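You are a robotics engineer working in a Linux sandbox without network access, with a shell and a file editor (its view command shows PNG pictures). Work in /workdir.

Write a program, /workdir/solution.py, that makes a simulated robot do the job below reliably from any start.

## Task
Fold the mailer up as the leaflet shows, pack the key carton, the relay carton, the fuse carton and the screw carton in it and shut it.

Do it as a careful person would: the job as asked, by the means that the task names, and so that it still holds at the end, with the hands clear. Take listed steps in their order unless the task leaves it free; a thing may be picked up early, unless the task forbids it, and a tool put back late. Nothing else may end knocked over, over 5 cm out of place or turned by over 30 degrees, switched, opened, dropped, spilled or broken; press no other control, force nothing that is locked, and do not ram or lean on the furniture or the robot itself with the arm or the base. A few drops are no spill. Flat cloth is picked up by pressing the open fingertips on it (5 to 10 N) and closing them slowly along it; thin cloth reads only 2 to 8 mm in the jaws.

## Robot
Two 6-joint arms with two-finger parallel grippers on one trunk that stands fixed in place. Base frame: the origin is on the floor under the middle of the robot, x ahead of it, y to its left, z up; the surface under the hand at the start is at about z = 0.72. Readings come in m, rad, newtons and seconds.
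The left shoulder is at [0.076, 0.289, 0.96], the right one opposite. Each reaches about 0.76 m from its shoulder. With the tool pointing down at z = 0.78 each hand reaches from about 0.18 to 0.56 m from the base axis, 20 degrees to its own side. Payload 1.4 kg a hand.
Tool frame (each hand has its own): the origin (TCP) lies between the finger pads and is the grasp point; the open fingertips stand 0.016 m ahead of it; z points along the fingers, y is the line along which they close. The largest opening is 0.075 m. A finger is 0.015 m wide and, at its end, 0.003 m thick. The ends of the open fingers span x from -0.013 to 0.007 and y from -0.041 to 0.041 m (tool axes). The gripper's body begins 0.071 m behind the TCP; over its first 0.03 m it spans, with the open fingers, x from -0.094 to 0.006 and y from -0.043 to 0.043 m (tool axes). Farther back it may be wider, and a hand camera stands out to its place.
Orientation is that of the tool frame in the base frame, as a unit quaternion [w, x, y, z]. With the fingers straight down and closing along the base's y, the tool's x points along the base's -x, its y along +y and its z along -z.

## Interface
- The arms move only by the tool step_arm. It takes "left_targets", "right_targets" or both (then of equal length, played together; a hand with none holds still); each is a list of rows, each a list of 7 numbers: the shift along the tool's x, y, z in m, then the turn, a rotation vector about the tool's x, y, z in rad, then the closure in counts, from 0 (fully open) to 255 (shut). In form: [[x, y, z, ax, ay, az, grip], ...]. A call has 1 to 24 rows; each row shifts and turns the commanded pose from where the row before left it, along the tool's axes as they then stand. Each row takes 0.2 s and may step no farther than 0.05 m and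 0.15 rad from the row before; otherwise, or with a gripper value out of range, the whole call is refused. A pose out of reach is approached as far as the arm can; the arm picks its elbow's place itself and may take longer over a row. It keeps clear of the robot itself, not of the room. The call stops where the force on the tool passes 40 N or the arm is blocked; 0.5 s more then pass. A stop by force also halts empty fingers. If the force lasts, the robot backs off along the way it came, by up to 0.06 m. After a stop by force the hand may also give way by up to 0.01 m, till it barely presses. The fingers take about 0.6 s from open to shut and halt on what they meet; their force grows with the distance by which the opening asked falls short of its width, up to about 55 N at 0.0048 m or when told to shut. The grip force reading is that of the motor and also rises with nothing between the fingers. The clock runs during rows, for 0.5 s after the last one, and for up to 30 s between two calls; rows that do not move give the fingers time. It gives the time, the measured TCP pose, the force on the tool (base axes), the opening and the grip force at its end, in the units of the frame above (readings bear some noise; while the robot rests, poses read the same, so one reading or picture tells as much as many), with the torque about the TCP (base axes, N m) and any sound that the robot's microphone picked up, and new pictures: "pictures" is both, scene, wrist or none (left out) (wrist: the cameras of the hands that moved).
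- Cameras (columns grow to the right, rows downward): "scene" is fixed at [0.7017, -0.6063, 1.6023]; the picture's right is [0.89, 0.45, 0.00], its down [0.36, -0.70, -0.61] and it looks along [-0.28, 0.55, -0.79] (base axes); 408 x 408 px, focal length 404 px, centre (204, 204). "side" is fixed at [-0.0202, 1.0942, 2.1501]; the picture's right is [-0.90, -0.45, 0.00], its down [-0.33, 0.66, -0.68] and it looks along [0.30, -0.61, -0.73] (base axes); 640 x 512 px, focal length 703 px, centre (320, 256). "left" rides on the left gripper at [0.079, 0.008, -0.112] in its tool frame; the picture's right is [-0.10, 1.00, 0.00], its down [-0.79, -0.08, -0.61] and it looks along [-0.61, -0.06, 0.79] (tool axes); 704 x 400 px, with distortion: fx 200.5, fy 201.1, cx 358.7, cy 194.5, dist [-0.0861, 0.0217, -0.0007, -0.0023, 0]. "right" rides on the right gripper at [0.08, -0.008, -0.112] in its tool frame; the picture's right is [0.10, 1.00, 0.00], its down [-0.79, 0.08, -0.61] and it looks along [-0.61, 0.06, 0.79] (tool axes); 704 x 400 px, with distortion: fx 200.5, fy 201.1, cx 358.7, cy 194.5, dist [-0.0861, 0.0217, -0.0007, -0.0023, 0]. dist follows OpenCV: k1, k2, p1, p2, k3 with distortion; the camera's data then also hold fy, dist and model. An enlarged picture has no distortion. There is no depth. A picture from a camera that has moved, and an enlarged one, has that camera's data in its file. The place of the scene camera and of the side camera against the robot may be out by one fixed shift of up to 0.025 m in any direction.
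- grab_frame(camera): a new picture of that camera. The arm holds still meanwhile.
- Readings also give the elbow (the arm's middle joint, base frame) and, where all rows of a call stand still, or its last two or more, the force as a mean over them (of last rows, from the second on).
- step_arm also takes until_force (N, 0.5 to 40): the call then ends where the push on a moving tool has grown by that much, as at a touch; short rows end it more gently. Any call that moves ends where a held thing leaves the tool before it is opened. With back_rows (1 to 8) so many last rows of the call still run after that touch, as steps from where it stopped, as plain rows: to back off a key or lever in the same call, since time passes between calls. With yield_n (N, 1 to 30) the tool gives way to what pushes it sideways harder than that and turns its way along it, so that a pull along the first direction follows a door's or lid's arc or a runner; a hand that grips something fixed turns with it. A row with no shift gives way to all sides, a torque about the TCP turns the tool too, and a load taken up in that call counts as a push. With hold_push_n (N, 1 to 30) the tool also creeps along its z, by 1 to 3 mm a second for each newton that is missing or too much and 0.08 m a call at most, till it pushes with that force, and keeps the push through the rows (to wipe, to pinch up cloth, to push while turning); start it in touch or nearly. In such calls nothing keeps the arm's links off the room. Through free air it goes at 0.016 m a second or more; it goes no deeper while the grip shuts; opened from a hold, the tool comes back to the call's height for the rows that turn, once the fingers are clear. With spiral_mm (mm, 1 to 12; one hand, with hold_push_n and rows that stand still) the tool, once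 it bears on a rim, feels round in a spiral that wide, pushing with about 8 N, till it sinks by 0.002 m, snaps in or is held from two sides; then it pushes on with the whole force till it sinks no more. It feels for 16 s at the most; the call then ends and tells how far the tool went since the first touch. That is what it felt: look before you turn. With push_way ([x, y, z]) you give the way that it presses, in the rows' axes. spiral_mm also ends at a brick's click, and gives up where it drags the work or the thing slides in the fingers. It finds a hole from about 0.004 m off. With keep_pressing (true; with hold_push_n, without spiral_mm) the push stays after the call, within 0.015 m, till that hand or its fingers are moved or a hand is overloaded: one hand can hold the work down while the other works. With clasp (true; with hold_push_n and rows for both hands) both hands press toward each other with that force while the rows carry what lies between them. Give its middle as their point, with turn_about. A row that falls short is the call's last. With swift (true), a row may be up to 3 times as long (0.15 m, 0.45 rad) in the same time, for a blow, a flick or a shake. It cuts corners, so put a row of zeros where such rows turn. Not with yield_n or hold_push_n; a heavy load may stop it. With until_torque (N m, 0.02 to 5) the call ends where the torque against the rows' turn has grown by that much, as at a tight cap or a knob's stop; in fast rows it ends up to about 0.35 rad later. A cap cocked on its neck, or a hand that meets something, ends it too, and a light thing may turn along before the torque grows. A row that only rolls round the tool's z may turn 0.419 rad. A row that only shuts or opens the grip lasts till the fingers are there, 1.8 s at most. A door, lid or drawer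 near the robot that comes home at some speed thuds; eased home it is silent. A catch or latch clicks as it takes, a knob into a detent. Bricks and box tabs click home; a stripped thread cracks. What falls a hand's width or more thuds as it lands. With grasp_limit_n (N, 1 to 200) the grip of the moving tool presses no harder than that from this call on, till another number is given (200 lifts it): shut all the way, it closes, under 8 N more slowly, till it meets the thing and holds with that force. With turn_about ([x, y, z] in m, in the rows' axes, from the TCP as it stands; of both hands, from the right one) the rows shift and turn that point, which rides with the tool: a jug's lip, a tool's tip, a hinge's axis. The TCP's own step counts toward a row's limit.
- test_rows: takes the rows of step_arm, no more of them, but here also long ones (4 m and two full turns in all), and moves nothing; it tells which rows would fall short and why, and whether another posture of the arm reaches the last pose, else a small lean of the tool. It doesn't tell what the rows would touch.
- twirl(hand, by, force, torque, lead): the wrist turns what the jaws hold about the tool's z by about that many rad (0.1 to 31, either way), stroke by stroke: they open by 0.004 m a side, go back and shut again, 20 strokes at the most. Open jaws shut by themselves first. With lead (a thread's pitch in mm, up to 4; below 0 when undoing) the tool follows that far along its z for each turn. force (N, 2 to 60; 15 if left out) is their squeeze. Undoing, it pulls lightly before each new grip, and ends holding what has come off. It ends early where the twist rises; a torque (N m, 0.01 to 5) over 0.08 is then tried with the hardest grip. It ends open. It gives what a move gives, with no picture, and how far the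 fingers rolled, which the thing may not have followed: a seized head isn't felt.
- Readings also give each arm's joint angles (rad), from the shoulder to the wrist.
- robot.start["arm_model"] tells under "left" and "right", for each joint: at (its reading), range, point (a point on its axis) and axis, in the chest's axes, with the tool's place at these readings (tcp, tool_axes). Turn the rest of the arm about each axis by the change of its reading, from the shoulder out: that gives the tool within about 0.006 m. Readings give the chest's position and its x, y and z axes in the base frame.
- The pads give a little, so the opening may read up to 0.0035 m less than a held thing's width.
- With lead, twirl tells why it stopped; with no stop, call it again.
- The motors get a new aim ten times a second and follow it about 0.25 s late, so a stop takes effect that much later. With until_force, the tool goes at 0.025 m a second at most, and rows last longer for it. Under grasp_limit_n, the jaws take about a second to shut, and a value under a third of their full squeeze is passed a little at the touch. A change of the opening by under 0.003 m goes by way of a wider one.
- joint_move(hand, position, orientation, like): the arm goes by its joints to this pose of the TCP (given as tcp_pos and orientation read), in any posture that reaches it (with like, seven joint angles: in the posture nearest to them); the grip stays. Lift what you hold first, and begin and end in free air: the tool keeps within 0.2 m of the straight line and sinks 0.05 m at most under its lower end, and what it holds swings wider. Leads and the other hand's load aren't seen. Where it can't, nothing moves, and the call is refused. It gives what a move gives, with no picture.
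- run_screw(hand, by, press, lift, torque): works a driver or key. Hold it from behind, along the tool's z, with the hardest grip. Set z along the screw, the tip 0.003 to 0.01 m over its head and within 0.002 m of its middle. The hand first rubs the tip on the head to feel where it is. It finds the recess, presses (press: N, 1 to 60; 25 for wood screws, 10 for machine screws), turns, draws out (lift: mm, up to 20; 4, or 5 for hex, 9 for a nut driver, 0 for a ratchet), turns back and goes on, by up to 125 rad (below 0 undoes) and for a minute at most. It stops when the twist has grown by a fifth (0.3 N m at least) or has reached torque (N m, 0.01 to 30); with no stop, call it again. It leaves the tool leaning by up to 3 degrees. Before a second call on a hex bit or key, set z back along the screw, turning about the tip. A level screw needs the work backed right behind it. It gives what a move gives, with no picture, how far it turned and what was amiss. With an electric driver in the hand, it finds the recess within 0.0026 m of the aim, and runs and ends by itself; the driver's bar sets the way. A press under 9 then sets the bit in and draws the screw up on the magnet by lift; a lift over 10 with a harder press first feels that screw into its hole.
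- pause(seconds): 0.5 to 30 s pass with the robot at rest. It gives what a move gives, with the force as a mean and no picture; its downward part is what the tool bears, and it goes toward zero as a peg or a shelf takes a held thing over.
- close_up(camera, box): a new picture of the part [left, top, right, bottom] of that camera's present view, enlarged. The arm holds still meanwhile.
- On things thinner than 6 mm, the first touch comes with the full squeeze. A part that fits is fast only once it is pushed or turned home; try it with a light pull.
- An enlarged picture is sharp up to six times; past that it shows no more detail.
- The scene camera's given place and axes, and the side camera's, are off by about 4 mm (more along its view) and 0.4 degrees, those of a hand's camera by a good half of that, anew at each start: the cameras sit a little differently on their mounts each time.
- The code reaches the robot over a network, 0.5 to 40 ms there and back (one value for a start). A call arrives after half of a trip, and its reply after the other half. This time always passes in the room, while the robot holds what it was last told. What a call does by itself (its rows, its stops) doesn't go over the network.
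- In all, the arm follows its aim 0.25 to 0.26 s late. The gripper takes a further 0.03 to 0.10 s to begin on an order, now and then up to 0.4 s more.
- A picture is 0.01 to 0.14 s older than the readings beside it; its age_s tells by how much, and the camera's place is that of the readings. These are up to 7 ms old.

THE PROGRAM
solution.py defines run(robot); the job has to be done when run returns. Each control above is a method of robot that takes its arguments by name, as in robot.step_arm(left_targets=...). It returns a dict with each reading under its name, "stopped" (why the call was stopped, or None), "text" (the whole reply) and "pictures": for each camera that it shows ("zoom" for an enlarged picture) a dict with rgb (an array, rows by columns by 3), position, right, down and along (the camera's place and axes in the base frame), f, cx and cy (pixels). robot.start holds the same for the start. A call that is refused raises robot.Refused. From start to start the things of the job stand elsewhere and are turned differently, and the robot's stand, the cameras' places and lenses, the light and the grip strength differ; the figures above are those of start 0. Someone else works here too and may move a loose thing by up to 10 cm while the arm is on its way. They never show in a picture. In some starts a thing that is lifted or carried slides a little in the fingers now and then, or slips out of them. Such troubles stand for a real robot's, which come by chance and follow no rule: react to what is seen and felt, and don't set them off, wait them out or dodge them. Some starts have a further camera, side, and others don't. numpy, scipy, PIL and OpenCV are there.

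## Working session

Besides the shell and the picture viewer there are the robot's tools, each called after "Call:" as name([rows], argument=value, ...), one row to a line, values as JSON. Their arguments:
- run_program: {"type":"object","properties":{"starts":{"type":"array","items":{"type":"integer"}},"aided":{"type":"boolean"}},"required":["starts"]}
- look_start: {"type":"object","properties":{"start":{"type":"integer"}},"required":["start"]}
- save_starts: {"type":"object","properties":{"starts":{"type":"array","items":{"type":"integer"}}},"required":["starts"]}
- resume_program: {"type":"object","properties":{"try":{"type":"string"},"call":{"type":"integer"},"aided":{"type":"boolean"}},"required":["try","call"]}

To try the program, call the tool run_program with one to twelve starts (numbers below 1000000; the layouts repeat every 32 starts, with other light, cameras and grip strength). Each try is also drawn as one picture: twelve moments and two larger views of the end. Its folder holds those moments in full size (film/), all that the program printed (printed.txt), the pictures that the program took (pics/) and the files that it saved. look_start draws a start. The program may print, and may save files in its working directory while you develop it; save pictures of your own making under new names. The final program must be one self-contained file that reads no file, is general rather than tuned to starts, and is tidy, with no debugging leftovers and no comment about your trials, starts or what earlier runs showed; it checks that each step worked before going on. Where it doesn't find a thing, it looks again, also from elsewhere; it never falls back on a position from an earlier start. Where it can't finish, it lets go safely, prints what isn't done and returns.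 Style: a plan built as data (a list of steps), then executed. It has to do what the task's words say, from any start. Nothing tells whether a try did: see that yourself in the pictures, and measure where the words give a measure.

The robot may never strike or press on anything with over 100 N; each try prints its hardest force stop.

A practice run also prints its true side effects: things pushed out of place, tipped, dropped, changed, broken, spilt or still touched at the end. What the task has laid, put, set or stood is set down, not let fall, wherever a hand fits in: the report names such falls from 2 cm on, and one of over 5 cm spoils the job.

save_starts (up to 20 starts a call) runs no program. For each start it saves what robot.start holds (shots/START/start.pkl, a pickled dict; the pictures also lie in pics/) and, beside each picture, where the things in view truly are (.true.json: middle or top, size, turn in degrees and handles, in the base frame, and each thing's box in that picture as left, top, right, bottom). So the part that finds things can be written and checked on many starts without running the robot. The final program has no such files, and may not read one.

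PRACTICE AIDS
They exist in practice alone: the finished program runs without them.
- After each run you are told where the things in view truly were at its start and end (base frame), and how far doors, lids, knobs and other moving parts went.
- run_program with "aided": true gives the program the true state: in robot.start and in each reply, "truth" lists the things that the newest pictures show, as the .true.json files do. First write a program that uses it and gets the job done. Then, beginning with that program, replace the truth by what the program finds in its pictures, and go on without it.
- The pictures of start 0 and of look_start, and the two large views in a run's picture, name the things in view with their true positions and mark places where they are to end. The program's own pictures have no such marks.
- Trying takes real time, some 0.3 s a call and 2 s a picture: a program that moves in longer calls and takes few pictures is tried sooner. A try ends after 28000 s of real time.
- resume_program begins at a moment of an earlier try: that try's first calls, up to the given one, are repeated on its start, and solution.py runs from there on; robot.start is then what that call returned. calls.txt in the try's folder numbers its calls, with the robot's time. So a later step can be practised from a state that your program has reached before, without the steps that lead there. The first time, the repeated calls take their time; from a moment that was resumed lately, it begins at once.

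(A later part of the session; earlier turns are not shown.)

```bash
cd /workdir; cat src/p1_geom.py src/p2_arm.py src/p3_mailer.py
```

```text
import itertools
import re
from collections import Counter, namedtuple

import cv2
import numpy as np
from scipy.ndimage import distance_transform_edt
from scipy.optimize import least_squares
from scipy.spatial.distance import cdist
from scipy.spatial.transform import Rotation

# ---------------------------------------------------------------- geometry

HANDS = ('left', 'right')
BENCH = 720.0


def sin(a):
    return np.sin(np.radians(a))


def cos(a):
    return np.cos(np.radians(a))


def unit(v):
    v = np.asarray(v, float)
    return v / (np.linalg.norm(v, axis=-1, keepdims=True) + 1e-12)


def turn(axis, degrees):
    return Rotation.from_rotvec(unit(axis) * np.radians(degrees)).as_matrix()


def frame(p=(0, 0, 0), R=np.eye(3)):
    T = np.eye(4)
    T[:3, :3], T[:3, 3] = R, p
    return T


def flat_frame(x, y, yaw, z=BENCH):
    return frame((x, y, z), turn((0, 0, 1), yaw))


def yaw_of(T):
    return np.degrees(np.arctan2(T[1, 0], T[0, 0]))


def wrap(a, period=360):
    return (a + period / 2) % period - period / 2


def inv(T):
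    return frame(-T[:3, :3].T @ T[:3, 3], T[:3, :3].T)


def apply(T, P):
    return np.asarray(P, float) @ T[:3, :3].T + T[:3, 3]


def twist(v):
    return frame(v[:3], Rotation.from_rotvec(v[3:6]).as_matrix())


def untwist(T):
    return np.r_[T[:3, 3], Rotation.from_matrix(T[:3, :3]).as_rotvec()]


def blend(A, B, t):
    return A @ twist(untwist(inv(A) @ B) * t)


def tool(z, fin):
    """Orientation with the fingers along z and their fins (the tool's -x) toward `fin`."""
    z = unit(z)
    x = unit(z * (z @ fin) - np.asarray(fin, float))
    return np.column_stack([x, np.cross(z, x), z])


def leaning(tilt, toward, fin):
    """Fingers `tilt` degrees off straight down, tips toward heading `toward`, fins toward heading `fin`."""
    return turn((sin(toward), -cos(toward), 0), tilt) @ tool((0, 0, -1), (cos(fin), sin(fin), 0))


def stance(outward, forward=0, fin=90):
    """In the mailer's frame: the hand leans so far toward +x and toward -y, its fins toward heading `fin`."""
    return turn((0, 1, 0), outward) @ turn((1, 0, 0), forward) @ leaning(0, 0, fin)


def lookup(table, key):
    table = np.array(table, float)
    return [np.interp(key, table[:, 0], column) for column in table.T[1:]]
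# ---------------------------------------------------------------- arms

JOINTS = [0, 1, 3, 4, 5, 6]
STIFFNESS = np.array([80, 80, 80, 10, 10, 10]) * 1e3      # N mm / rad
FLEX = np.array([.5, .5, 4, 4, 4, 4]) * 1e-6              # rad / N mm, beyond the encoders
DRAG = np.array([4, 13, 8, 6, 8, 6]) * 1e-3               # rad by which friction holds a joint back
SHOULDER_TORQUE = 9600                                    # N mm; with more, the arm counts as blocked
MOST_BIAS = np.array([.03, .03, .03, .12, .1, .05])
LINK_MASS = np.array([1.3, 1, .45, .4, .65])
SHOULDER = np.array([60, 300])                            # the left arm's upright axis
OPEN = 75.0
TIP = np.array([1., 0, 16])


def read_pose(reply, hand):
    w, x, y, z = reply[hand + '_orientation']
    return frame(np.array(reply[hand + '_tcp_pos']) * 1e3, Rotation.from_quat([x, y, z, w]).as_matrix())


class Arm:
    """One arm: its kinematics, what calibration adds to them, and the command that it holds."""

    def __init__(self, start, hand):
        model, chest = start['arm_model'][hand], np.array(start['chest position'])
        self.hand, self.side = hand, 1 if hand == 'right' else -1
        self.at, self.range = np.array(model['at'])[JOINTS], np.array(model['range'])[JOINTS]
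        self.points, self.axes = (np.array(model['point'])[JOINTS] + chest) * 1e3, unit(np.array(model['axis'])[JOINTS])
        self.home = frame((np.array(model['tcp']) + chest) * 1e3, Rotation.from_matrix(np.array(model['tool_axes']).T).as_matrix())
        self.skew = [np.cross(np.eye(3), a) for a in self.axes]
        self.nominal_mount = frame((79.5, -7.75 * self.side, -111.3),
                                   Rotation.from_euler('xyz', (-37.74, 0, 90 - 5.585 * self.side), degrees=True).as_matrix())
        self.mount, self.offset, self.gain = self.nominal_mount, np.zeros(6), np.zeros(6)
        self.way, self.opening, self.tip, self.adrift = np.zeros(6), OPEN, TIP, False
        self.read(start)
        self.restart(start)

    def read(self, reply):
        self.q = np.array(reply[self.hand + '_joint angles'])[JOINTS]
        self.gap = reply[self.hand + '_finger_gap'] * 1e3
        self.force, self.torque = np.array(reply[self.hand + '_force']), np.array(reply[self.hand + '_torque']) * 1e3

    def restart(self, reply):
        """Take up the command from where the arm stands."""
        self.sent, self.aim, self.goal = read_pose(reply, self.hand), self.pose(), self.q.copy()
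        self.push, self.bias = np.zeros(3), np.zeros(6)

    def chain(self, q):
        R, p, axes, points = np.eye(3), np.zeros(3), [], []
        for d, axis, point, K in zip(q - self.at, self.axes, self.points, self.skew):
            axes.append(R @ axis)
            points.append(R @ point + p)
            R = R @ (np.eye(3) + np.sin(d) * K + (1 - np.cos(d)) * K @ K)
            p = points[-1] - R @ point
        return frame(p, R) @ self.home, np.array(axes), np.array(points)

    def jacobian(self, q):
        T, axes, points = self.chain(q)
        return T, np.vstack([np.cross(axes, T[:3, 3] - points).T, axes.T])

    def gravity(self, q):
        T, A, P = self.chain(q)
        centres = np.array([(P[1] + P[2]) / 2, (P[2] + P[3]) / 2, P[4], P[5], apply(T, (-40, 0, -80))])
        levers = np.array([np.zeros(3)] + [LINK_MASS[j - 1:] @ (centres[j - 1:] - P[j]) for j in range(1, 6)])
        return 9.81 * (A[:, 1] * levers[:, 0] - A[:, 0] * levers[:, 1])

    def error(self, q):
        """By how much the joints truly stand beyond the readings q."""
        return self.offset + self.gain * (q - self.at) + FLEX * self.gravity(q)

    def pose(self):
        """Where the tool truly is."""
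        load = self.jacobian(self.q)[1].T @ np.r_[self.force, self.torque] * (np.linalg.norm(self.force) > 6)
        return self.chain(self.q + self.error(self.q) + FLEX * load / 2)[0]

    def solve(self, T, q):
        """Readings at which the tool is truly at T, and the miss in mm."""
        q = q + self.error(q)
        for _ in range(40):
            A, J = self.jacobian(q)
            e = np.r_[T[:3, 3] - A[:3, 3], Rotation.from_matrix(T[:3, :3] @ A[:3, :3].T).as_rotvec() * 200]
            if np.abs(e).max() < .05:
                break
            J[3:] *= 200
            d = J.T @ np.linalg.solve(J @ J.T + 100 * np.eye(6), e)
            q = q + d * min(1, .5 / np.abs(d).max())
            q[2] = max(q[2], .3)
        return q - self.error(q - self.error(q)), np.abs(e).max()

    def room(self, q):
        """How far, in rad, the joints are from their stops and the elbow from straight."""
        return min((q - self.range[:, 0]).min(), (self.range[:, 1] - q).min(), q[2] - .4)

    def reach(self, T):
        q, miss = self.solve(T, self.at)
        return self.room(q) if miss < 1 else -1 - miss / 100

    def nearest(self, T):
        """Readings within the joints' ranges that put the tip where T has it, with the tool turned as nearly as can be."""
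        def miss(q):
            A = inv(T) @ self.chain(q + self.error(q))[0]
            return np.r_[apply(A, self.tip) - self.tip, untwist(A)[3:] * 25]
        bounds = np.maximum(self.range[:, 0], (-9, -9, .4, -9, -9, -9)) + .05, self.range[:, 1] - .05
        return least_squares(miss, np.clip(self.goal, *bounds), bounds=bounds, max_nfev=20).x

    def legs(self, A, B):
        """The way between two poses of the tip, split in two where the wrist has far to roll."""
        if np.trace(A[:3, :3].T @ B[:3, :3]) > 0:
            return [(A, B)]
        q = self.solve(B @ frame(-self.tip), self.at)[0]
        middle = frame((A[:3, 3] + B[:3, 3]) / 2, self.chain((q + self.goal) / 2)[0][:3, :3])
        return [(A, middle), (middle, B)]

    def steer(self):
        """Lean the command against what keeps the tool off its aim."""
        lag = self.goal - self.solve(self.pose(), self.q)[0]
        self.bias = np.clip(self.bias + .7 * lag, -MOST_BIAS, MOST_BIAS)

    def command(self, T, push):
        """The pose to send so that the soft joints bring the tool to T with its tip pushing so."""
        q, miss = self.solve(T, self.goal)
        q = q if miss < 1 and self.room(q) > .05 else self.nearest(T)
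        self.way, self.goal = np.clip(self.way + (q - self.goal) / .002, -1, 1), q
        A, J = self.jacobian(q)
        torque = J.T @ np.r_[push, np.cross(A[:3, :3] @ self.tip, push)]
        torque *= min(1, SHOULDER_TORQUE / (abs(torque[1]) + 1))
        return self.chain(np.clip(q + self.way * DRAG + self.bias + torque * (1 / STIFFNESS + FLEX / 2), *(self.range + (.02, -.02)).T))[0]

# ---------------------------------------------------------------- the mailer
# Its frame: the origin under the middle of the floor, x to the right, y toward the lid.

CARD = 2.8


def mirrored(outline):
    return [(-x, y) for x, y in outline][::-1]


def make_panels():
    """name: (parent, a point of the crease, its direction, outline on the flat blank)."""
    def whole(half):
        return half + mirrored(half)
    ear = [(100, 64.3), (153, 64.3), (157, 68.3), (157, 106), (133, 119.3), (100, 121.7)]
    panels = {
        'floor': (None, None, None, whole([(103.2, -61.5), (103.2, 61.5)])),
        'front': ('floor', (0, -61.5), (-1, 0), whole([(0, -114), (7, -117), (10, -124), (100, -124), (100, -61.5)])[1:]),
        'back': ('floor', (0, 61.5), (1, 0), whole([(100, 61.5), (100, 124.4)])),
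        'lid': ('back', (0, 124.4), (1, 0), whole([(92.4, 124.4), (92.4, 244.1)])),
        'tuck': ('lid', (0, 244.1), (1, 0), whole([(87.3, 244.1), (87.3, 278), (84.5, 288), (77, 296.5), (65, 300)]))}
    for name, parent, outline in (
            ('front ear', 'front', [(x, -y) for x, y in ear][::-1]),
            ('back ear', 'back', ear),
            ('wing', 'lid', [(92.4, 126.7), (106, 130.4), (119, 138.8), (131, 154), (145.4, 176.5), (145.4, 218), (92.4, 236.6)]),
            ('outer', 'floor', [(103.2, -62.7), (166.4, -62.7), (166.4, 62.7), (103.2, 62.7)]),
            ('top', '{} outer', [(166.4, -58.7), (173.2, -58.4), (173.2, 58.4), (166.4, 58.7)]),
            ('inner', '{} top', [(173.2, -58.4), (233.4, -55.7), (233.4, 55.7), (173.2, 58.4)])):
        for side, hand in zip((-1, 1), HANDS):
            panels[f'{hand} {name}'] = (parent.format(hand), (side * outline[0][0], 0), (0, -side),
                                        outline if side > 0 else mirrored(outline))
    return panels


PANELS = make_panels()
NAMES = list(PANELS)
SLOTS = [[(x + dx, y + dy) for dx, dy in ((-2.1, -12.7), (-2.1, 12.7), (2.1, 12.7), (2.1, -12.7))]
         for x in (-96.5, 96.5) for y in (-31.8, 31.8)]


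def panel_frames(angles):
    """For each panel, the motion from the flat blank to its place with the creases at these angles."""
    frames = {'floor': np.eye(4)}
    for name, (parent, point, way, _) in list(PANELS.items())[1:]:
        a, K, c = angles.get(name, 0), np.array([[0, 0, way[1]], [0, 0, -way[0]], [-way[1], way[0], 0]]), np.array([*point, CARD / 2])
        R = np.eye(3) + sin(a) * K + (1 - cos(a)) * K @ K
        frames[name] = frames[parent] @ frame(c - R @ c, R)
    return frames


def on_crease(name, m):
    for child, (parent, point, way, outline) in list(PANELS.items())[1:]:
        k = 0 if way[1] else 1
        span = [v[1 - k] for v in outline if v[k] == point[k]]
        if name in (child, parent) and abs(m[k] - point[k]) < .01 and min(span) <= m[1 - k] <= max(span):
            return True
    return False


def make_edges(step=4):
    """Points along all outlines: panel, x, y, direction, whether on a crease."""
    rows = []
    for i, name in enumerate(NAMES):
        for loop in [PANELS[name][3]] + (SLOTS if name == 'floor' else []):
            for a, b in zip(np.array(loop, float), np.roll(loop, -1, 0)):
                n = int(np.linalg.norm(b - a) / step)
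                for t in (np.arange(n) + .5) / max(n, 1):
                    m = a + (b - a) * t
                    if abs(m[0]) > 233 and 19 < abs(m[1]) < 44:
                        m[0] = np.copysign(236.3, m[0])
                    rows.append([i, *m, *unit(b - a), on_crease(name, m)])
    return np.array(rows)


EDGES = make_edges()
```

```bash
cd /workdir; cat src/p4_see.py src/p5a_track.py
```

```text
# ---------------------------------------------------------------- pictures


class View:
    """A picture with its camera; `pose` is the camera's place in the base frame."""

    def __init__(self, picture, arm=None):
        self.arm, self.rgb = arm, picture['rgb']
        self.image = cv2.GaussianBlur(self.rgb.astype(np.float32), (0, 0), .6)
        self.focal = np.array([picture['f'], picture.get('fy', picture['f'])])
        self.centre = np.array([picture['cx'], picture['cy']]) - .5
        self.dist = np.array(picture.get('dist', np.zeros(4)), float)
        if arm:
            self.q, self.gap, self.pose = arm.q, arm.gap, arm.pose() @ arm.mount
        else:
            axes = np.column_stack([picture['right'], picture['down'], picture['along']])
            self.pose = frame(np.array(picture['position']) * 1e3, Rotation.from_matrix(axes).as_matrix())

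    def project(self, P):
        """Pixels of points given in the camera's frame."""
        x, y = np.moveaxis(np.clip(P[..., :2] / np.maximum(P[..., 2:], 1), -3, 3), -1, 0)
        k1, k2, p1, p2 = self.dist[:4]
        r = x * x + y * y
        s = 1 + k1 * r + k2 * r * r
        x, y = x * s + 2 * p1 * x * y + p2 * (r + 2 * x * x), y * s + p1 * (r + 2 * y * y) + 2 * p2 * x * y
        return np.stack([x, y], -1) * self.focal + self.centre

    def holds(self, P, border=3):
        u = self.project(P)
        return (P[..., 2] > 20) & (u > border).all(-1) & (u < np.array(self.rgb.shape[1::-1]) - 1 - border).all(-1)

    def colours(self, points):
        """The colours at points of the base frame; black where they are out of the picture."""
        P = apply(inv(self.pose), points)
        return self.sample(self.project(P)) * self.holds(P)[..., None]

    def sample(self, u):
        flat = u.reshape(-1, 2).astype(np.float32)
        padded = np.vstack([flat, np.zeros((-len(flat) % 256 + 256, 2), np.float32)]).reshape(-1, 256, 2)
        values = cv2.remap(self.image, padded, None, cv2.INTER_LINEAR, borderMode=cv2.BORDER_REPLICATE)
        return values.reshape(-1, 3)[:len(flat)].reshape(*u.shape[:-1], 3)

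    def outline(self, P, D):
        """Pixels and picture normals of edge points P with directions D, in the camera's frame."""
        u = self.project(P)
        t = unit(self.project(P + D * .1) - u)
        return u, np.stack([-t[..., 1], t[..., 0]], -1)


def warmth(rgb):
    """Above 0 on card, below 0 on the bench."""
    return (rgb[..., 0] - rgb[..., 2]) / (rgb.sum(-1) + 30)


def is_card(rgb):
    r, g, b = np.moveaxis(rgb, -1, 0)
    return (warmth(rgb) > .07) & (g - b > .25 * (r - b)) & (g - b < .85 * (r - b))


def find_blank(views, near=None):
    """Match the blank's shape to the card and bench colours of the views, laid out on the bench."""
    cell, half = (5, 64) if near is None else (3, 106)
    centre, span = (np.array([400, -80]), 70) if near is None else (near[:2, 3], 22)
    grid = np.moveaxis(np.mgrid[-span - half:span + half + 1, -span - half:span + half + 1], 0, -1) * cell + centre
    points = np.dstack([grid, np.full(grid.shape[:2], BENCH + CARD)])
    votes = np.zeros(grid.shape[:2], np.float32)
    for view in views:
        rgb = view.colours(points)
        votes += is_card(rgb) * 1. - (warmth(rgb) < -.06)
    best = []
    for yaw in np.arange(-180, 180, 3) if near is None else yaw_of(near) + np.arange(-18, 19, 1.5):
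        shape = np.zeros((2 * half + 1,) * 2, np.uint8)
        for panel in PANELS.values():
            corners = np.array(panel[3]) @ turn((0, 0, 1), yaw)[:2, :2].T / cell + half
            cv2.fillPoly(shape, [np.round(corners[:, ::-1] * 16).astype(np.int32)], 1, shift=4)
        rim = cv2.dilate(shape, np.ones((int(50 / cell) | 1,) * 2)) - shape
        score = cv2.matchTemplate(np.clip(votes, -1, 1), shape - rim.astype(np.float32), cv2.TM_CCORR) / shape.sum()
        i, j = np.unravel_index(score.argmax(), score.shape)
        best.append((score[i, j], *(centre + (np.array([i, j]) - span) * cell), yaw))
    score, x, y, yaw = max(best)
    return flat_frame(x, y, yaw), score


def fit_flat(view, place, panels=NAMES):
    """The flat blank's pose in the camera's frame, its information matrix and the number of edge points found."""
    cut = EDGES[(EDGES[:, 5] == 0) & np.isin(EDGES[:, 0], [NAMES.index(n) for n in panels])]
    P, D = np.c_[cut[:, 1:3], np.full(len(cut), CARD)], np.c_[cut[:, 3:5], np.zeros(len(cut))]
    T = inv(view.pose) @ place
    for radius in (20, 14, 10, 6, 4, 3, 2, 2):
        u, n = view.outline(apply(T, P), D @ T[:3, :3].T)
        s = np.arange(-radius - 3, radius + 3.01, .5)
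        v = view.sample(u[:, None] + n[:, None] * s[:, None])
        drop = v[:, 4:-8, 0] - v[:, 8:-4, 0]
        edge = is_card(v[:, 2:-10]) & ((warmth(v[:, 12:]) < -.05) | (radius < 5) & (v[:, 9:-3, 0] < .6 * v[:, 2:-10, 0]))
        score = drop * edge * np.exp(-.35 * (s[6:-6] / radius) ** 2)
        k, rows = score.argmax(1), np.arange(len(P))
        found = (score[rows, k] > 15) & (k > 0) & (k < score.shape[1] - 1) & view.holds(apply(T, P))
        if found.sum() < 40:
            return T, np.zeros((6, 6)), 0
        k = np.clip(k, 1, score.shape[1] - 2)
        a, b, c = drop[rows, k - 1], drop[rows, k], drop[rows, k + 1]
        target = (u * n).sum(1) + s[6:-6][k] + .5 * np.clip(.5 * (a - c) / (a - 2 * b + c - 1e-6), -1, 1)

        def miss(A):
            return ((view.project(apply(A, P)) * n).sum(1) - target)[found]
        for _ in range(3):
            r = miss(T)
            J = np.stack([(miss(twist(e * 1e-4) @ T) - r) * 1e4 for e in np.eye(6)], 1)
            weight = 1 / (1 + (r / max(.5, radius / 3)) ** 2)
            info = J.T @ (J * weight[:, None])
            T = twist(-np.linalg.solve(info + np.diag([1e-2] * 3 + [1e2] * 3), J.T @ (weight * r))) @ T
    return T, info, int((np.abs(r) < .7).sum())


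FINGER_OUTLINE = np.array([(3, 9.1, -8), (3, 7, 4), (3, 3.6, 22), (3, 0, 16), (-4.7, 0, 16), (-14, 0, 6), (-23, 0, -6)])


def sight_fingers(view):
    """How far the camera sits from its nominal place on the hand, from the outline of the open fingers."""
    t = (np.arange(5)[:, None, None] + .5) / 5
    steps = np.diff(FINGER_OUTLINE, axis=0)
    P, D = (FINGER_OUTLINE[:-1] + t * steps + (0, OPEN / 2, 0)).reshape(-1, 3), np.tile(steps, (5, 1))
    P, D = np.vstack([P, P * (1, -1, 1)]), unit(np.vstack([D, D * (-1, 1, -1)]))
    T = inv(view.arm.nominal_mount)

    def outline(shift):
        return view.outline(apply(T, P - shift), D @ T[:3, :3].T)
    u, n = outline(np.zeros(3))
    shifts = np.mgrid[-13:14, -13:14].reshape(2, -1).T
    inside, outside = (view.sample(u + shifts[:, None] + k * n) for k in (-1.5, 1.5))
    score = np.minimum(np.linalg.norm(outside - inside, axis=-1), 60) - 2 * np.maximum(np.ptp(inside, axis=-1) - 20, 0)
    target = u + np.repeat(shifts[score.reshape(len(shifts), 2, -1).sum(2).argmax(0)], len(P) // 2, 0)
    shift = least_squares(lambda d: (outline(d)[0] - target).ravel(), np.zeros(3)).x
    s = np.arange(-2.5, 2.51, .1)
    for _ in range(2):
        u, n = outline(shift)
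        line = u[:, None] + n[:, None] * s[:, None]
        contrast = np.linalg.norm(view.sample(line + .7 * n[:, None]) - view.sample(line - .7 * n[:, None]), axis=-1)
        target, found = (u * n).sum(1) + s[contrast.argmax(1)], contrast.max(1) > 15
        shift = least_squares(lambda d: ((outline(d)[0] * n).sum(1) - target) * found, shift, loss='cauchy', f_scale=.5).x
    return shift


def calibrate(arms, sights, place):
    """Fit both arms' joint offsets, gains and camera mounts, and the blank's place, to sights of the flat blank."""
    fingers = {h: np.median([sight_fingers(v) for v, _, _ in sights if v.arm is arms[h]], 0) for h in HANDS}
    floor = np.diag(np.r_[[.4] * 3, [.002] * 3] ** 2)
    terms = [(v, T, v.arm.gravity(v.q), np.linalg.cholesky(np.linalg.inv(np.linalg.inv(info) + floor)).T) for v, T, info in sights]
    spread = np.r_[[.1] * 6, [.015] * 6, [.4] * 3, [.004] * 3]

    rest = {h: (arm.jacobian(arm.at)[1], arm.gravity(arm.at)) for h, arm in arms.items()}

    def unpack(x):
        sets = {}
        for h, p in zip(HANDS, x[3:].reshape(2, -1) * spread):
            nominal = arms[h].nominal_mount
            sets[h] = p[:6], p[6:12], frame(nominal[:3, 3] + fingers[h] + p[12:15], nominal[:3, :3]) @ twist(np.r_[0, 0, 0, p[15:]])
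        return place @ flat_frame(*x[:3], z=0), sets

    def misses(x):
        M, sets = unpack(x)
        out = [x[3:], x[:3] / (20, 20, 5)]
        for h, (J, load) in rest.items():
            out.append(J @ (sets[h][0] + FLEX * load) / (4, 6, 3, .04, .04, .04))
        for view, T, load, root in terms:
            offset, gain, mount = sets[view.arm.hand]
            out.append(root @ untwist(inv(view.arm.chain(view.q + offset + gain * (view.q - view.arm.at) + FLEX * load)[0] @ mount) @ M @ inv(T)))
        return np.concatenate(out)
    fit = least_squares(misses, np.zeros(39), loss='soft_l1', f_scale=2, max_nfev=15)
    place, sets = unpack(fit.x)
    for h in HANDS:
        arms[h].offset, arms[h].gain, arms[h].mount = sets[h]
    return place, np.median(np.sqrt(np.mean(fit.fun[51:].reshape(-1, 6) ** 2, 1)))


# ---------------------------------------------------------------- seeing the folded mailer

CORNER = np.array([250, 140])


def make_labels():
    labels = np.full((500, 460), -1, np.int8)
    for i, name in enumerate(NAMES):
        cv2.fillPoly(labels, [np.round((PANELS[name][3] + CORNER)[:, ::-1] * 16).astype(np.int32)], i, shift=4)
    return labels


def carried_by(name, crease):
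    return name is not None and (name == crease or carried_by(PANELS[name][0], crease))


LABELS = make_labels()
CARRIED = np.array([[carried_by(name, crease) for crease in NAMES] for name in NAMES])


def first_hits(frames, eye, P):
    """How far beyond each point the ray from the eye first meets a panel."""
    back = np.linalg.inv(frames)
    start, way = back[:, None, :3, :3] @ eye + back[:, None, :3, 3], (P - eye) @ back[:, :3, :3].transpose(0, 2, 1)
    t = (CARD / 2 - start[..., 2]) / (way[..., 2] + 1e-9)
    i, j = np.moveaxis(np.clip(start[..., :2] + t[..., None] * way[..., :2] + CORNER + .5, 0, (499, 459)).astype(int), -1, 0)
    met = (t > 0) & (LABELS[i, j] == np.arange(len(frames))[:, None])
    return np.where(met, t - 1, np.inf).min(0) * np.linalg.norm(P - eye, axis=1)


class Outline:
    """The edges of the chosen panels that a camera sees, with T the mailer's pose in the camera's frame."""

    def __init__(self, view, T, angles, chosen):
        self.view, frames, eye = view, np.array(list(panel_frames(angles).values())), inv(T)[:3, 3]
        edges = EDGES[chosen[EDGES[:, 0].astype(int)]]
        F = frames[edges[:, 0].astype(int)]
        P = (F @ np.c_[edges[:, 1:3], np.full((len(F), 2), (CARD / 2, 1))][..., None])[:, :3, 0]
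        along, up = (F[:, :3, :2] @ edges[:, 3:5, None])[..., 0], F[:, :3, 2]
        facing = np.sign(((eye - P) * up).sum(1, keepdims=True))
        P = P - up * facing * np.sign(((eye - P) * np.cross(along, up)).sum(1, keepdims=True)) * CARD / 2
        out = unit(np.cross(along * facing, eye - P))
        beyond = first_hits(frames, eye, P + 3 * out)
        seen = (beyond > np.where(edges[:, 5], 1e6, 12)) & view.holds(apply(T, P), 6)
        self.P, self.out, self.panel, self.on_card = P[seen], out[seen], edges[seen, 0].astype(int), beyond[seen] < 1e6
        self.u, self.n = view.outline(apply(T, self.P), (along * facing)[seen] @ T[:3, :3].T)

    def strength(self, s):
        """How much the picture looks like the edge at these offsets along the normals, and its inner colours."""
        inner, outer = (self.view.sample(self.u[:, None] + self.n[:, None] * (s + k)[:, None]) for k in (-1.2, 1.2))
        dark = (outer.max(-1) < 70) & (np.abs(warmth(outer)) < .04)
        against_bench = (warmth(inner) - warmth(outer)) / .25 * (warmth(inner) > .02) * (warmth(outer) < .06) * ~dark
        against_card = np.abs(np.log((inner[..., 0] + 5) / (outer[..., 0] + 5))) / .5 * (np.minimum(warmth(inner), warmth(outer)) > .06)
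        return np.where(self.on_card[:, None], against_card, against_bench), inner

    def evidence(self):
        """How well the edges suit the picture; edges that coincide in it count once."""
        strength, inner = self.strength(np.arange(-2, 2.1))
        score = np.minimum(strength.max(1) * (1 + self.on_card), 1) - np.where(self.on_card, .2, .35) - (warmth(inner[:, 0]) < -.08)
        crowd = np.exp(-cdist(self.u, self.u, 'sqeuclidean') / 18).sum(1)
        return (score / crowd).sum()

    def offsets(self, radius):
        """For each point, the offset in pixels at which the picture has its edge, and a weight."""
        s = np.arange(-radius, radius + .1, .5)
        strength = self.strength(s)[0]
        strength = cv2.blur(strength.astype(np.float32), (3, 1)) if len(strength) else strength
        k = (strength * np.exp(-.5 * (s / radius) ** 2)).argmax(1)
        best = strength[np.arange(len(k)), k]
        return s[k], np.clip(best * 2 - .5, 0, 1) * (np.abs(s[k]) < radius) * np.where(self.on_card, .3, 1)


class Track:
    """The mailer's place and crease angles, fitted to views whose cameras may each be a little off."""

    def __init__(self, views, place, angles):
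        self.views, self.place, self.angles = views, place, dict(angles)
        self.errors, self.share = np.zeros((len(views), 6)), 0

    def poses(self):
        return [twist(e) @ inv(v.pose) @ self.place for v, e in zip(self.views, self.errors)]

    def evidence(self, chosen, angles=()):
        return sum(Outline(v, T, self.angles | dict(angles), chosen).evidence() for v, T in zip(self.views, self.poses()))

    def scan(self, guesses, chosen):
        """Take the guess at some crease angles that suits the pictures best."""
        self.angles.update(max(guesses, key=lambda guess: self.evidence(chosen, guess) - sum(abs(a - self.angles[name]) for name, a in guess.items()) / 50))

    def search(self):
        """Look for the mailer's silhouette far and wide."""
        outlines = [Outline(v, T, self.angles, np.ones(len(NAMES), bool)) for v, T in zip(self.views, self.poses())]
        shifts, best = np.c_[np.mgrid[-120:121:8, -120:121:8].reshape(2, -1).T, np.zeros(31 * 31)], []
        for yaw in range(-36, 37, 4):
            score = 0
            for o, sign in itertools.product(outlines, (1, -1)):
                rgb = o.view.colours(apply(self.place, apply(flat_frame(0, 0, yaw, 0), (o.P - 7 * sign * o.out)[~o.on_card][::3]) + shifts[:, None]))
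                score = score + sign * (is_card(rgb) * 1. - (warmth(rgb) < -.08)).sum(1)
            best.append((score.max(), *shifts[score.argmax(), :2], yaw))
        self.place = self.place @ flat_frame(*max(best)[1:], 0)
        return self

    def refine(self, chosen, radii, loose=()):
        n, held = len(NAMES) + 2, np.array([self.angles[name] for name in NAMES[1:]])
        prior = np.r_[[30, 30, 10], [8 if name in loose else 1.5 for name in NAMES[1:]], np.tile([1.5] * 3 + [.007] * 3, len(self.views))] ** -2.
        for radius in radii:
            frames, now = panel_frames(self.angles), np.array([self.angles[name] for name in NAMES[1:]])
            H, g, counts = np.diag(prior), -prior * np.r_[0, 0, 0, now - held, self.errors.ravel()], np.zeros(2)
            for k, (view, T) in enumerate(zip(self.views, self.poses())):
                o = Outline(view, T, self.angles, chosen)
                (miss, weight), Q = o.offsets(radius), apply(T, o.P)
                slope = np.stack([((view.project(Q + e * .1) - o.u) * o.n).sum(1) * 10 for e in np.eye(3)], 1)
                local, J = slope @ T[:3, :3], np.zeros((len(Q), len(prior)))
                J[:, :3] = np.c_[local[:, :2], np.radians(np.cross(o.P, local)[:, 2])]
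                for j, name in enumerate(NAMES[1:], 1):
                    F, (_, point, way, _) = frames[name], PANELS[name]
                    J[:, j + 2] = np.radians(np.cross(o.P - apply(F, (*point, CARD / 2)), local) @ F[:3, :2] @ way) * CARRIED[o.panel, j]
                J[:, n + 6 * k:n + 6 * k + 6] = np.c_[slope, np.cross(Q, slope)]
                robust = weight / (1 + (miss / max(1, radius / 2.5)) ** 2) / max(4, radius)
                H, g = H + J.T @ (J * robust[:, None]), g + J.T @ (robust * miss)
                clear = ~o.on_card & (np.abs(warmth(view.sample(o.u - 2 * o.n))) > .04)
                counts += ((weight > .2) & (np.abs(miss) < 1.6) & clear).sum(), clear.sum()
            step = np.linalg.solve(H, g)
            self.place, self.errors = self.place @ flat_frame(*step[:3], z=0), self.errors + step[n:].reshape(-1, 6)
            self.angles.update(zip(NAMES[1:], now + step[3:n]))
            self.found, self.share = counts[0], counts[0] / max(counts[1], 1)

    def fit(self, loose):
        """`loose` are lists of guesses at the creases that may have moved, parents first."""
        def without(later):
            return ~CARRIED[:, [NAMES.index(name) for name in creases_in(later)]].any(1)
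        self.refine(without(loose), (16, 12, 8, 5, 3))
        for i, guesses in enumerate(loose):
            self.scan(guesses, without(loose[i + 1:]))
        self.refine(without([]), (8, 5, 3, 3), creases_in(loose))
        return self


def span(name, low, high):
    return [[{name: angle} for angle in np.arange(low, high + 1, 2.5)]]


def creases_in(loose):
    return list(dict.fromkeys(name for guesses in loose for name in guesses[0]))


def flap_creases(hand):
    return [f'{hand} {name}' for name in ('outer', 'top', 'inner')]


def flap_shapes(hand, most=130):
    """A side flap bends at the top crease before it does at the inner one."""
    shapes = [(outer, min(bend, 56), max(bend - 56, 2)) for outer in range(0, 92, 6) for bend in range(2, most, 10)]
    return [[dict(zip(flap_creases(hand), shape)) for shape in shapes + [(90, 90, 90)]]]
```

```bash
cd /workdir; cat src/p5b_bench.py src/p6_rig.py src/p7_job.py
```

```text
# ---------------------------------------------------------------- seeing the cartons and the bench

CARTONS = {  # length, width between the fingers, height
    'key': (138, 24, 16), 'relay': (50, 36, 21), 'fuse': (30, 42, 16), 'screw': (34, 46, 16)}
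BENCH_TINT = (.21, .34, .45)
LABEL_SHARE = .87
LIKELY, SURE = .55, .64


def rectangle(T, length, width):
    return apply(T, np.array([(1, 1, 0), (-1, 1, 0), (-1, -1, 0), (1, -1, 0)]) * (length / 2, width / 2, 0))


def balanced(view, points):
    """The view's colours at these points, scaled so that the bench has its usual tint."""
    pixels = view.image[::4, ::4].reshape(-1, 3)
    bench = pixels[warmth(pixels) < -.1]
    scale = np.median(bench, 0) / BENCH_TINT if len(bench) > 300 else 2.5 * np.median(pixels)
    return (view.colours(points) / scale).astype(np.float32)


def likeness(rgb, name):
    """From 0 to 1: how much the colours look like those of a carton, of its label or of the bench."""
    r, g, b = np.moveaxis(rgb / (rgb.sum(-1, keepdims=True) + .05), -1, 0)
    excess = {'key': (b - g - 1.3 * abs(g - r)) / .03, 'relay': (g - np.maximum(r, b)) / .06,
              'fuse': (r - g - 1.3 * np.maximum(g - b, 0)) / .05, 'screw': (g - b - 1.7 * abs(r - g)) / .03,
              'label': np.minimum((rgb.min(-1) - .17) / .08, (rgb.min(-1) / (rgb.max(-1) + .01) - .68) / .12),
              'bench': 1 + (.05 - np.hypot(r - BENCH_TINT[0], b - BENCH_TINT[2] + .02)) / .06}[name]
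    return np.clip(excess - .15, 0, 1).astype(np.float32)


def correlate(image, weights):
    return cv2.matchTemplate(image, weights.astype(np.float32), cv2.TM_CCORR)


def match_carton(view, name, centre, span, cell, yaws, base=BENCH):
    """The best match of a carton's white label and coloured rim within `span` of `centre`: its score and pose."""
    length, width, height = CARTONS[name]
    half, span = int((np.hypot(length, width) / 2 + 20) / cell), int(span / cell)
    grid = np.moveaxis(np.mgrid[-span - half:span + half + 1, -span - half:span + half + 1], 0, -1) * cell + centre[:2]
    rgb = balanced(view, np.dstack([grid, np.full(grid.shape[:2], base + height)]))
    white, colour = cv2.morphologyEx(likeness(rgb, 'label'), cv2.MORPH_CLOSE, np.ones((int(7 / cell) | 1,) * 2)), likeness(rgb, name)
    offsets, best = np.moveaxis(np.mgrid[-half:half + 1, -half:half + 1], 0, -1) * cell, []
    for yaw in yaws:
        out = (np.abs(offsets @ turn((0, 0, 1), yaw)[:2, :2]) - np.array([length, width]) / 2 * LABEL_SHARE).max(-1)
        label, rim, around = (mask / mask.sum() for mask in (np.clip(.5 - out / cell, 0, 1), (out > 0) & (out < 8), (out > 8) & (out < 20)))
        score = correlate(white, label - rim) * np.clip(.2 + correlate(colour, rim) / (.08 if name == 'key' else .2), 0, 1)
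        score -= correlate(white + .5 * colour, around) if base == BENCH else 0
        i, j = np.unravel_index(score.argmax(), score.shape)
        best.append((score[i, j], *(centre[:2] + (np.array([i, j]) - span) * cell), yaw))
    score, x, y, yaw = max(best)
    return score, flat_frame(x, y, yaw, base)


def sight_carton(view, name, centre, span, base=BENCH):
    T = match_carton(view, name, centre, span, 3, range(0, 180, 6 if name == 'key' else 15), base)[1]
    return match_carton(view, name, T[:3, 3], 6, .6, yaw_of(T) + np.arange(-12, 12.1, 1.5), base)


class Bench:
    """A map of the bench top: where it is bare, and its near edge."""
    CELL, ORIGIN, SHAPE = 5, np.array([60, -700]), (180, 280)

    def __init__(self, views, loose):
        """`loose` are the outlines of the things that will be moved away."""
        self.points = np.moveaxis(np.indices(self.SHAPE), 0, -1) * self.CELL + self.ORIGIN
        blue = np.array([likeness(balanced(v, np.dstack([self.points, np.full(self.SHAPE, BENCH)])), 'bench') > .5 for v in views])
        bare = cv2.morphologyEx(blue.any(0).astype(np.uint8), cv2.MORPH_OPEN, np.ones((3, 3))) > 0
        rows = np.where(bare[:, 70:170].any(0), bare[:, 70:170].argmax(0), 0)
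        self.edge = self.ORIGIN[0] + self.CELL * (np.percentile(rows, 35) - .5)
        taken = ~bare & ~self.stamp(loose, 20) & (self.points[..., 0] > self.edge + 25)
        self.taken = cv2.morphologyEx(taken.astype(np.uint8), cv2.MORPH_OPEN, np.ones((2, 2))) > 0
        self.free = self.CELL * (distance_transform_edt(~self.taken) - distance_transform_edt(self.taken))

    def clearance(self, place):
        """How far the flat blank at this place is from anything that has to stay."""
        points = apply(place, np.c_[EDGES[:, 1:3], np.zeros(len(EDGES))])[:, :2]
        return self.free[tuple(np.clip((points - self.ORIGIN) / self.CELL + .5, 0, np.array(self.SHAPE) - 1).astype(int).T)].min()

    def stamp(self, outlines, margin=0):
        mask = np.zeros(self.SHAPE, np.uint8)
        for outline in outlines:
            cv2.fillPoly(mask, [np.round((outline[:, :2] - self.ORIGIN)[:, ::-1] * 16 / self.CELL).astype(np.int32)], 1, shift=4)
        return cv2.dilate(mask, cv2.getStructuringElement(cv2.MORPH_ELLIPSE, (2 * (margin // self.CELL) + 1,) * 2)) > 0


def footprint(place):
    return [apply(place, np.c_[outline, np.zeros(len(outline))]) for _, _, _, outline in PANELS.values()]
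# ---------------------------------------------------------------- moving


class Trouble(Exception):
    """A step cannot be done."""


def to(p=None, R=None, push=(0, 0, 0), opening=None, tip=None, speed=None):
    """A waypoint: where the tool's point `tip` goes, the tool's orientation, its push in N and the opening."""
    return dict(p=p, R=R, push=np.array(push, float), opening=opening, tip=tip, speed=speed)


def as_list(path):
    return path if isinstance(path, list) else [path]


def row_between(A, B, opening):
    v = untwist(inv(A) @ B)
    return [*map(float, v[:3] / 1e3), *map(float, v[3:]), int(round(255 * (1 - opening / OPEN)))]


def in_rows(sent, script):
    """The script, a list of {hand: (pose, opening)}, with steps put in where a row would be too long."""
    rows = []
    for order in script:
        steps = [untwist(inv(sent[h]) @ T) for h, (T, _) in order.items()]
        n = int(max(max(np.linalg.norm(v[:3]) / 49, np.linalg.norm(v[3:]) / .148) for v in steps)) + 1
        rows += [{h: (blend(sent[h], T, i / n), opening) for h, (T, opening) in order.items()} for i in range(1, n + 1)]
        sent = {h: T for h, (T, _) in order.items()}
    return rows


class Rig:
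    """The robot: both arms, moved along waypoints, and its cameras."""

    def __init__(self, robot):
        self.robot = robot
        self.arms = {h: Arm(robot.start, h) for h in HANDS}
        self.clicks, self.stopped = 0, False

    def call(self, control, **arguments):
        reply = getattr(self.robot, control)(**arguments)
        if 'left_tcp_pos' in reply:
            for arm in self.arms.values():
                arm.read(reply)
            self.clicks += reply['text'].partition('heard:')[2].count('click')
        return reply

    def views(self, reply):
        return [View(picture, self.arms.get(name)) for name, picture in reply['pictures'].items()]

    def look(self, *cameras):
        return [self.views(self.call('grab_frame', camera=c))[0] for c in cameras]

    def orders(self, arm, path, place, speed, spin):
        """The commanded poses and openings, row by row, that take one arm along its waypoints."""
        orders = []
        for point in path:
            arm.tip = arm.tip if point['tip'] is None else np.array(point['tip'], float)
            arm.opening = arm.opening if point['opening'] is None else point['opening']
            A, push = arm.aim @ frame(arm.tip), place[:3, :3] @ point['push']
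            B = frame(A[:3, 3] if point['p'] is None else apply(place, point['p']),
                      A[:3, :3] if point['R'] is None else place[:3, :3] @ point['R'])
            for A, B in arm.legs(A, B):
                v = untwist(inv(A) @ B)
                n = int(max(np.linalg.norm(v[:3]) / (point['speed'] or speed), np.linalg.norm(v[3:]) / spin,
                            np.linalg.norm(push - arm.push) / 4) * .999) + 1
                for t in np.arange(1, n + 1) / n:
                    arm.aim = blend(A, B, t) @ frame(-arm.tip)
                    orders.append((arm.command(arm.aim, arm.push + (push - arm.push) * t), arm.opening))
                arm.push = push
        return orders

    def move(self, place, paths, speed=35, spin=.13, wait=1, **options):
        """Play waypoints, given per hand in the frame `place`; speed and spin are per row."""
        orders = {h: self.orders(self.arms[h], as_list(p), place, speed, spin) for h, p in paths.items()}
        self.play([{h: o[min(i, len(o) - 1)] for h, o in orders.items()} for i in range(max(map(len, orders.values())) + wait)], **options)

    def play(self, script, carrying=False, **options):
        """Send the script. A stop because card has left a finger is passed over, unless a hand is carrying."""
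        while script:
            sent = {h: arm.sent for h, arm in self.arms.items()}
            script, self.stopped = in_rows(sent, script), True
            rows = {h + '_targets': [row_between(A, *order[h]) for A, order in zip([sent[h]] + [order[h][0] for order in script], script[:24])]
                    for h in script[0]}
            reply = self.call('step_arm', **rows, **options)
            slip = re.search(r'row (\d+).*left the tool', reply['stopped'] or '')
            if slip and not carrying:
                script = [{h: (sent[h], arm.opening) for h, arm in self.arms.items()} | order for order in script[int(slip[1]):] or script[-1:]]
                for hand, arm in self.arms.items():
                    arm.sent, arm.adrift = read_pose(reply, hand), True
            elif reply['stopped'] or 'out of reach' in reply['text']:
                raise Trouble(reply['stopped'] or 'a pose was out of reach')
            else:
                for hand, (T, _) in script[:24][-1].items():
                    self.arms[hand].sent = T
                script, self.stopped = script[24:], False

    def anchor(self):
        """After a stop the arms hold commands that are known only roughly: give them exact ones. For free air only."""
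        for hand, arm in self.arms.items():
            if arm.adrift:
                x, y, z, w = Rotation.from_matrix(arm.sent[:3, :3]).as_quat()
                self.call('joint_move', hand=hand, position=list(map(float, arm.sent[:3, 3] / 1e3)), orientation=list(map(float, (w, x, y, z))))
                arm.adrift = False

    def draw_back(self):
        """Stop pushing, let go and draw both hands back."""
        reply = self.call('pause', seconds=.5)
        for arm in self.arms.values():
            if self.stopped:
                arm.restart(reply)
            arm.bias, arm.adrift = np.zeros(6), arm.adrift or self.stopped
        self.move(np.eye(4), {h: to() for h in HANDS})
        self.move(np.eye(4), {h: to(opening=min(a.gap + 20, OPEN) * (a.gap > 1)) for h, a in self.arms.items()}, wait=2, grasp_limit_n=200)
        self.move(np.eye(4), {h: to(apply(a.aim, a.tip - (0, 0, 30)) + (0, 0, 45)) for h, a in self.arms.items()}, speed=12)
        self.anchor()


# ---------------------------------------------------------------- the job
# Side 1 is the right, side -1 the left. Waypoints are written for the right hand and mirrored for the left.

RIGHT, LEFT = 1, -1
ROOM = flat_frame(0, 0, -90)
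REST = to((200, -30, 120), stance(30, 5, 100), opening=0, tip=TIP)


def hand_of(side):
    return HANDS[side > 0]


def mirror(point, side):
    across, fingers = np.diag([side, 1., 1]), np.diag([1., side, 1])
    return point | {key: change(point[key]) for key, change in (
        ('p', across.dot), ('push', across.dot), ('tip', fingers.dot), ('R', lambda R: across @ R @ fingers)) if point[key] is not None}


def on(panel, point, angles):
    """A point of the flat blank, and its panel's axes, with the creases at these angles."""
    T = panel_frames(angles)[panel]
    return apply(T, point), T[:3, :3]


class Job(Rig):
    """The robot with what it knows of the mailer, the cartons and the bench."""

    def __init__(self, robot):
        super().__init__(robot)
        self.place, self.angles = None, dict.fromkeys(NAMES[1:], 0.)
        self.cartons, self.bench, self.route, self.held = {}, None, None, None

    def arm(self, side):
        return self.arms[hand_of(side)]

    def near(self):
        """The place nearest to the mailer's round which both hands move freely."""
        return flat_frame(np.clip(self.place[0, 3], 360, 420), np.clip(self.place[1, 3], -120, 0), -90)

    def tip(self, side):
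        """Where this hand's working point is."""
        return apply(inv(self.place) @ self.arm(side).pose(), self.arm(side).tip) * (side, 1, 1)

    def aim(self, side):
        return apply(inv(self.place) @ self.arm(side).aim, self.arm(side).tip) * (side, 1, 1)

    def go(self, side, own=None, other=None, place=None, **options):
        paths = {hand_of(s): [mirror(point, s) for point in as_list(path)] for s, path in ((side, own), (-side, other)) if path}
        self.move(self.place if place is None else place, paths, **options)

    def steer(self, side, path, **options):
        """Go point by point, leaning against what holds the hand back."""
        for point in path:
            self.go(side, point, wait=0, **options)
            self.arm(side).steer()

    def relax(self, side):
        self.arm(side).bias = np.zeros(6)

    def grip(self, side, force):
        push = self.place[:3, :3].T @ self.arm(side).push * (side, 1, 1)
        self.go(side, to(opening=0, push=push), grasp_limit_n=force)
        return self.arm(side).gap

    def open(self, side, opening):
        self.go(side, to(opening=opening), wait=2, grasp_limit_n=200)

    def hold(self, side, ready, spot, R):
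        """This hand goes along `ready` while the other one presses the mailer down at `spot`."""
        if self.held == (side, spot):
            return self.go(side, ready, wait=2)
        self.release()
        self.go(side, ready, [to((*spot, 110), R, opening=0, tip=TIP), to((*spot, 15), speed=20), to((*spot, 2), push=(0, 0, -2), speed=4),
                              to(push=(0, 0, -2)), to(push=(0, 0, -20))], wait=2)
        self.held = side, spot

    def release(self):
        if self.held:
            side, self.held = self.held[0], None
            self.go(side, other=[to(), to((*self.aim(-side)[:2], 110), speed=25), REST])

    def rest(self):
        self.release()
        self.go(RIGHT, REST, REST, self.near(), wait=2)
        self.anchor()

    def recover(self, creases):
        """Get the hands clear, and see how things stand."""
        self.held = None
        self.draw_back()
        if self.place is not None:
            self.go(RIGHT, *(to((*self.aim(side)[:2], max(self.aim(side)[2], 130))) for side in (RIGHT, LEFT)), speed=20)
            self.rest()
        if creases is not None:
            self.see(creases)

    def see(self, loose=(), side=None):
        """Look with the free hands, and update the mailer's place and the angles of the loose creases."""
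        sides = [side] if side else [self.held[0]] if self.held else [LEFT, RIGHT]
        for again in range(3):
            views = self.look(*map(hand_of, sides))
            track = Track(views, self.place, self.angles).fit(loose)
            if track.share < .6:
                guesses = [Track(views, self.place, self.angles).search()]
                guesses += [] if any(self.angles.values()) else [Track(views, find_blank(views)[0], self.angles)]
                track = max(track, *(guess.fit(loose) for guess in guesses), key=lambda t: t.share)
            if track.share > .5 and track.found > 40:
                self.place = track.place
                return self.angles.update({name: track.angles[name] for name in creases_in(loose)})
            self.move(np.eye(4), {hand_of(s): to(apply(self.arm(s).aim, self.arm(s).tip) + (0, -25 * s, 25)) for s in sides}, wait=2)
        raise Trouble('the mailer is not seen')

    def see_closely(self, side):
        """The place of the flat panels as this hand sees them from where it hovers."""
        view = self.look(hand_of(side))[0]
        flat = [name for name in NAMES if all(abs(a) < 5 for crease, a in self.angles.items() if carried_by(name, crease))]
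        T, _, found = fit_flat(view, self.place, flat)
        shift = untwist(inv(self.place) @ view.pose @ T)
        if found < 50 or np.abs(shift[:3]).max() > 15 or np.abs(shift[3:]).max() > .06:
            raise Trouble('the mailer is not where it was')
        return view.pose @ T

    def expect(self, name, low, high):
        if not low <= self.angles[name] <= high:
            raise Trouble(f'the {name} panel stands at {self.angles[name]:.0f} degrees')
```

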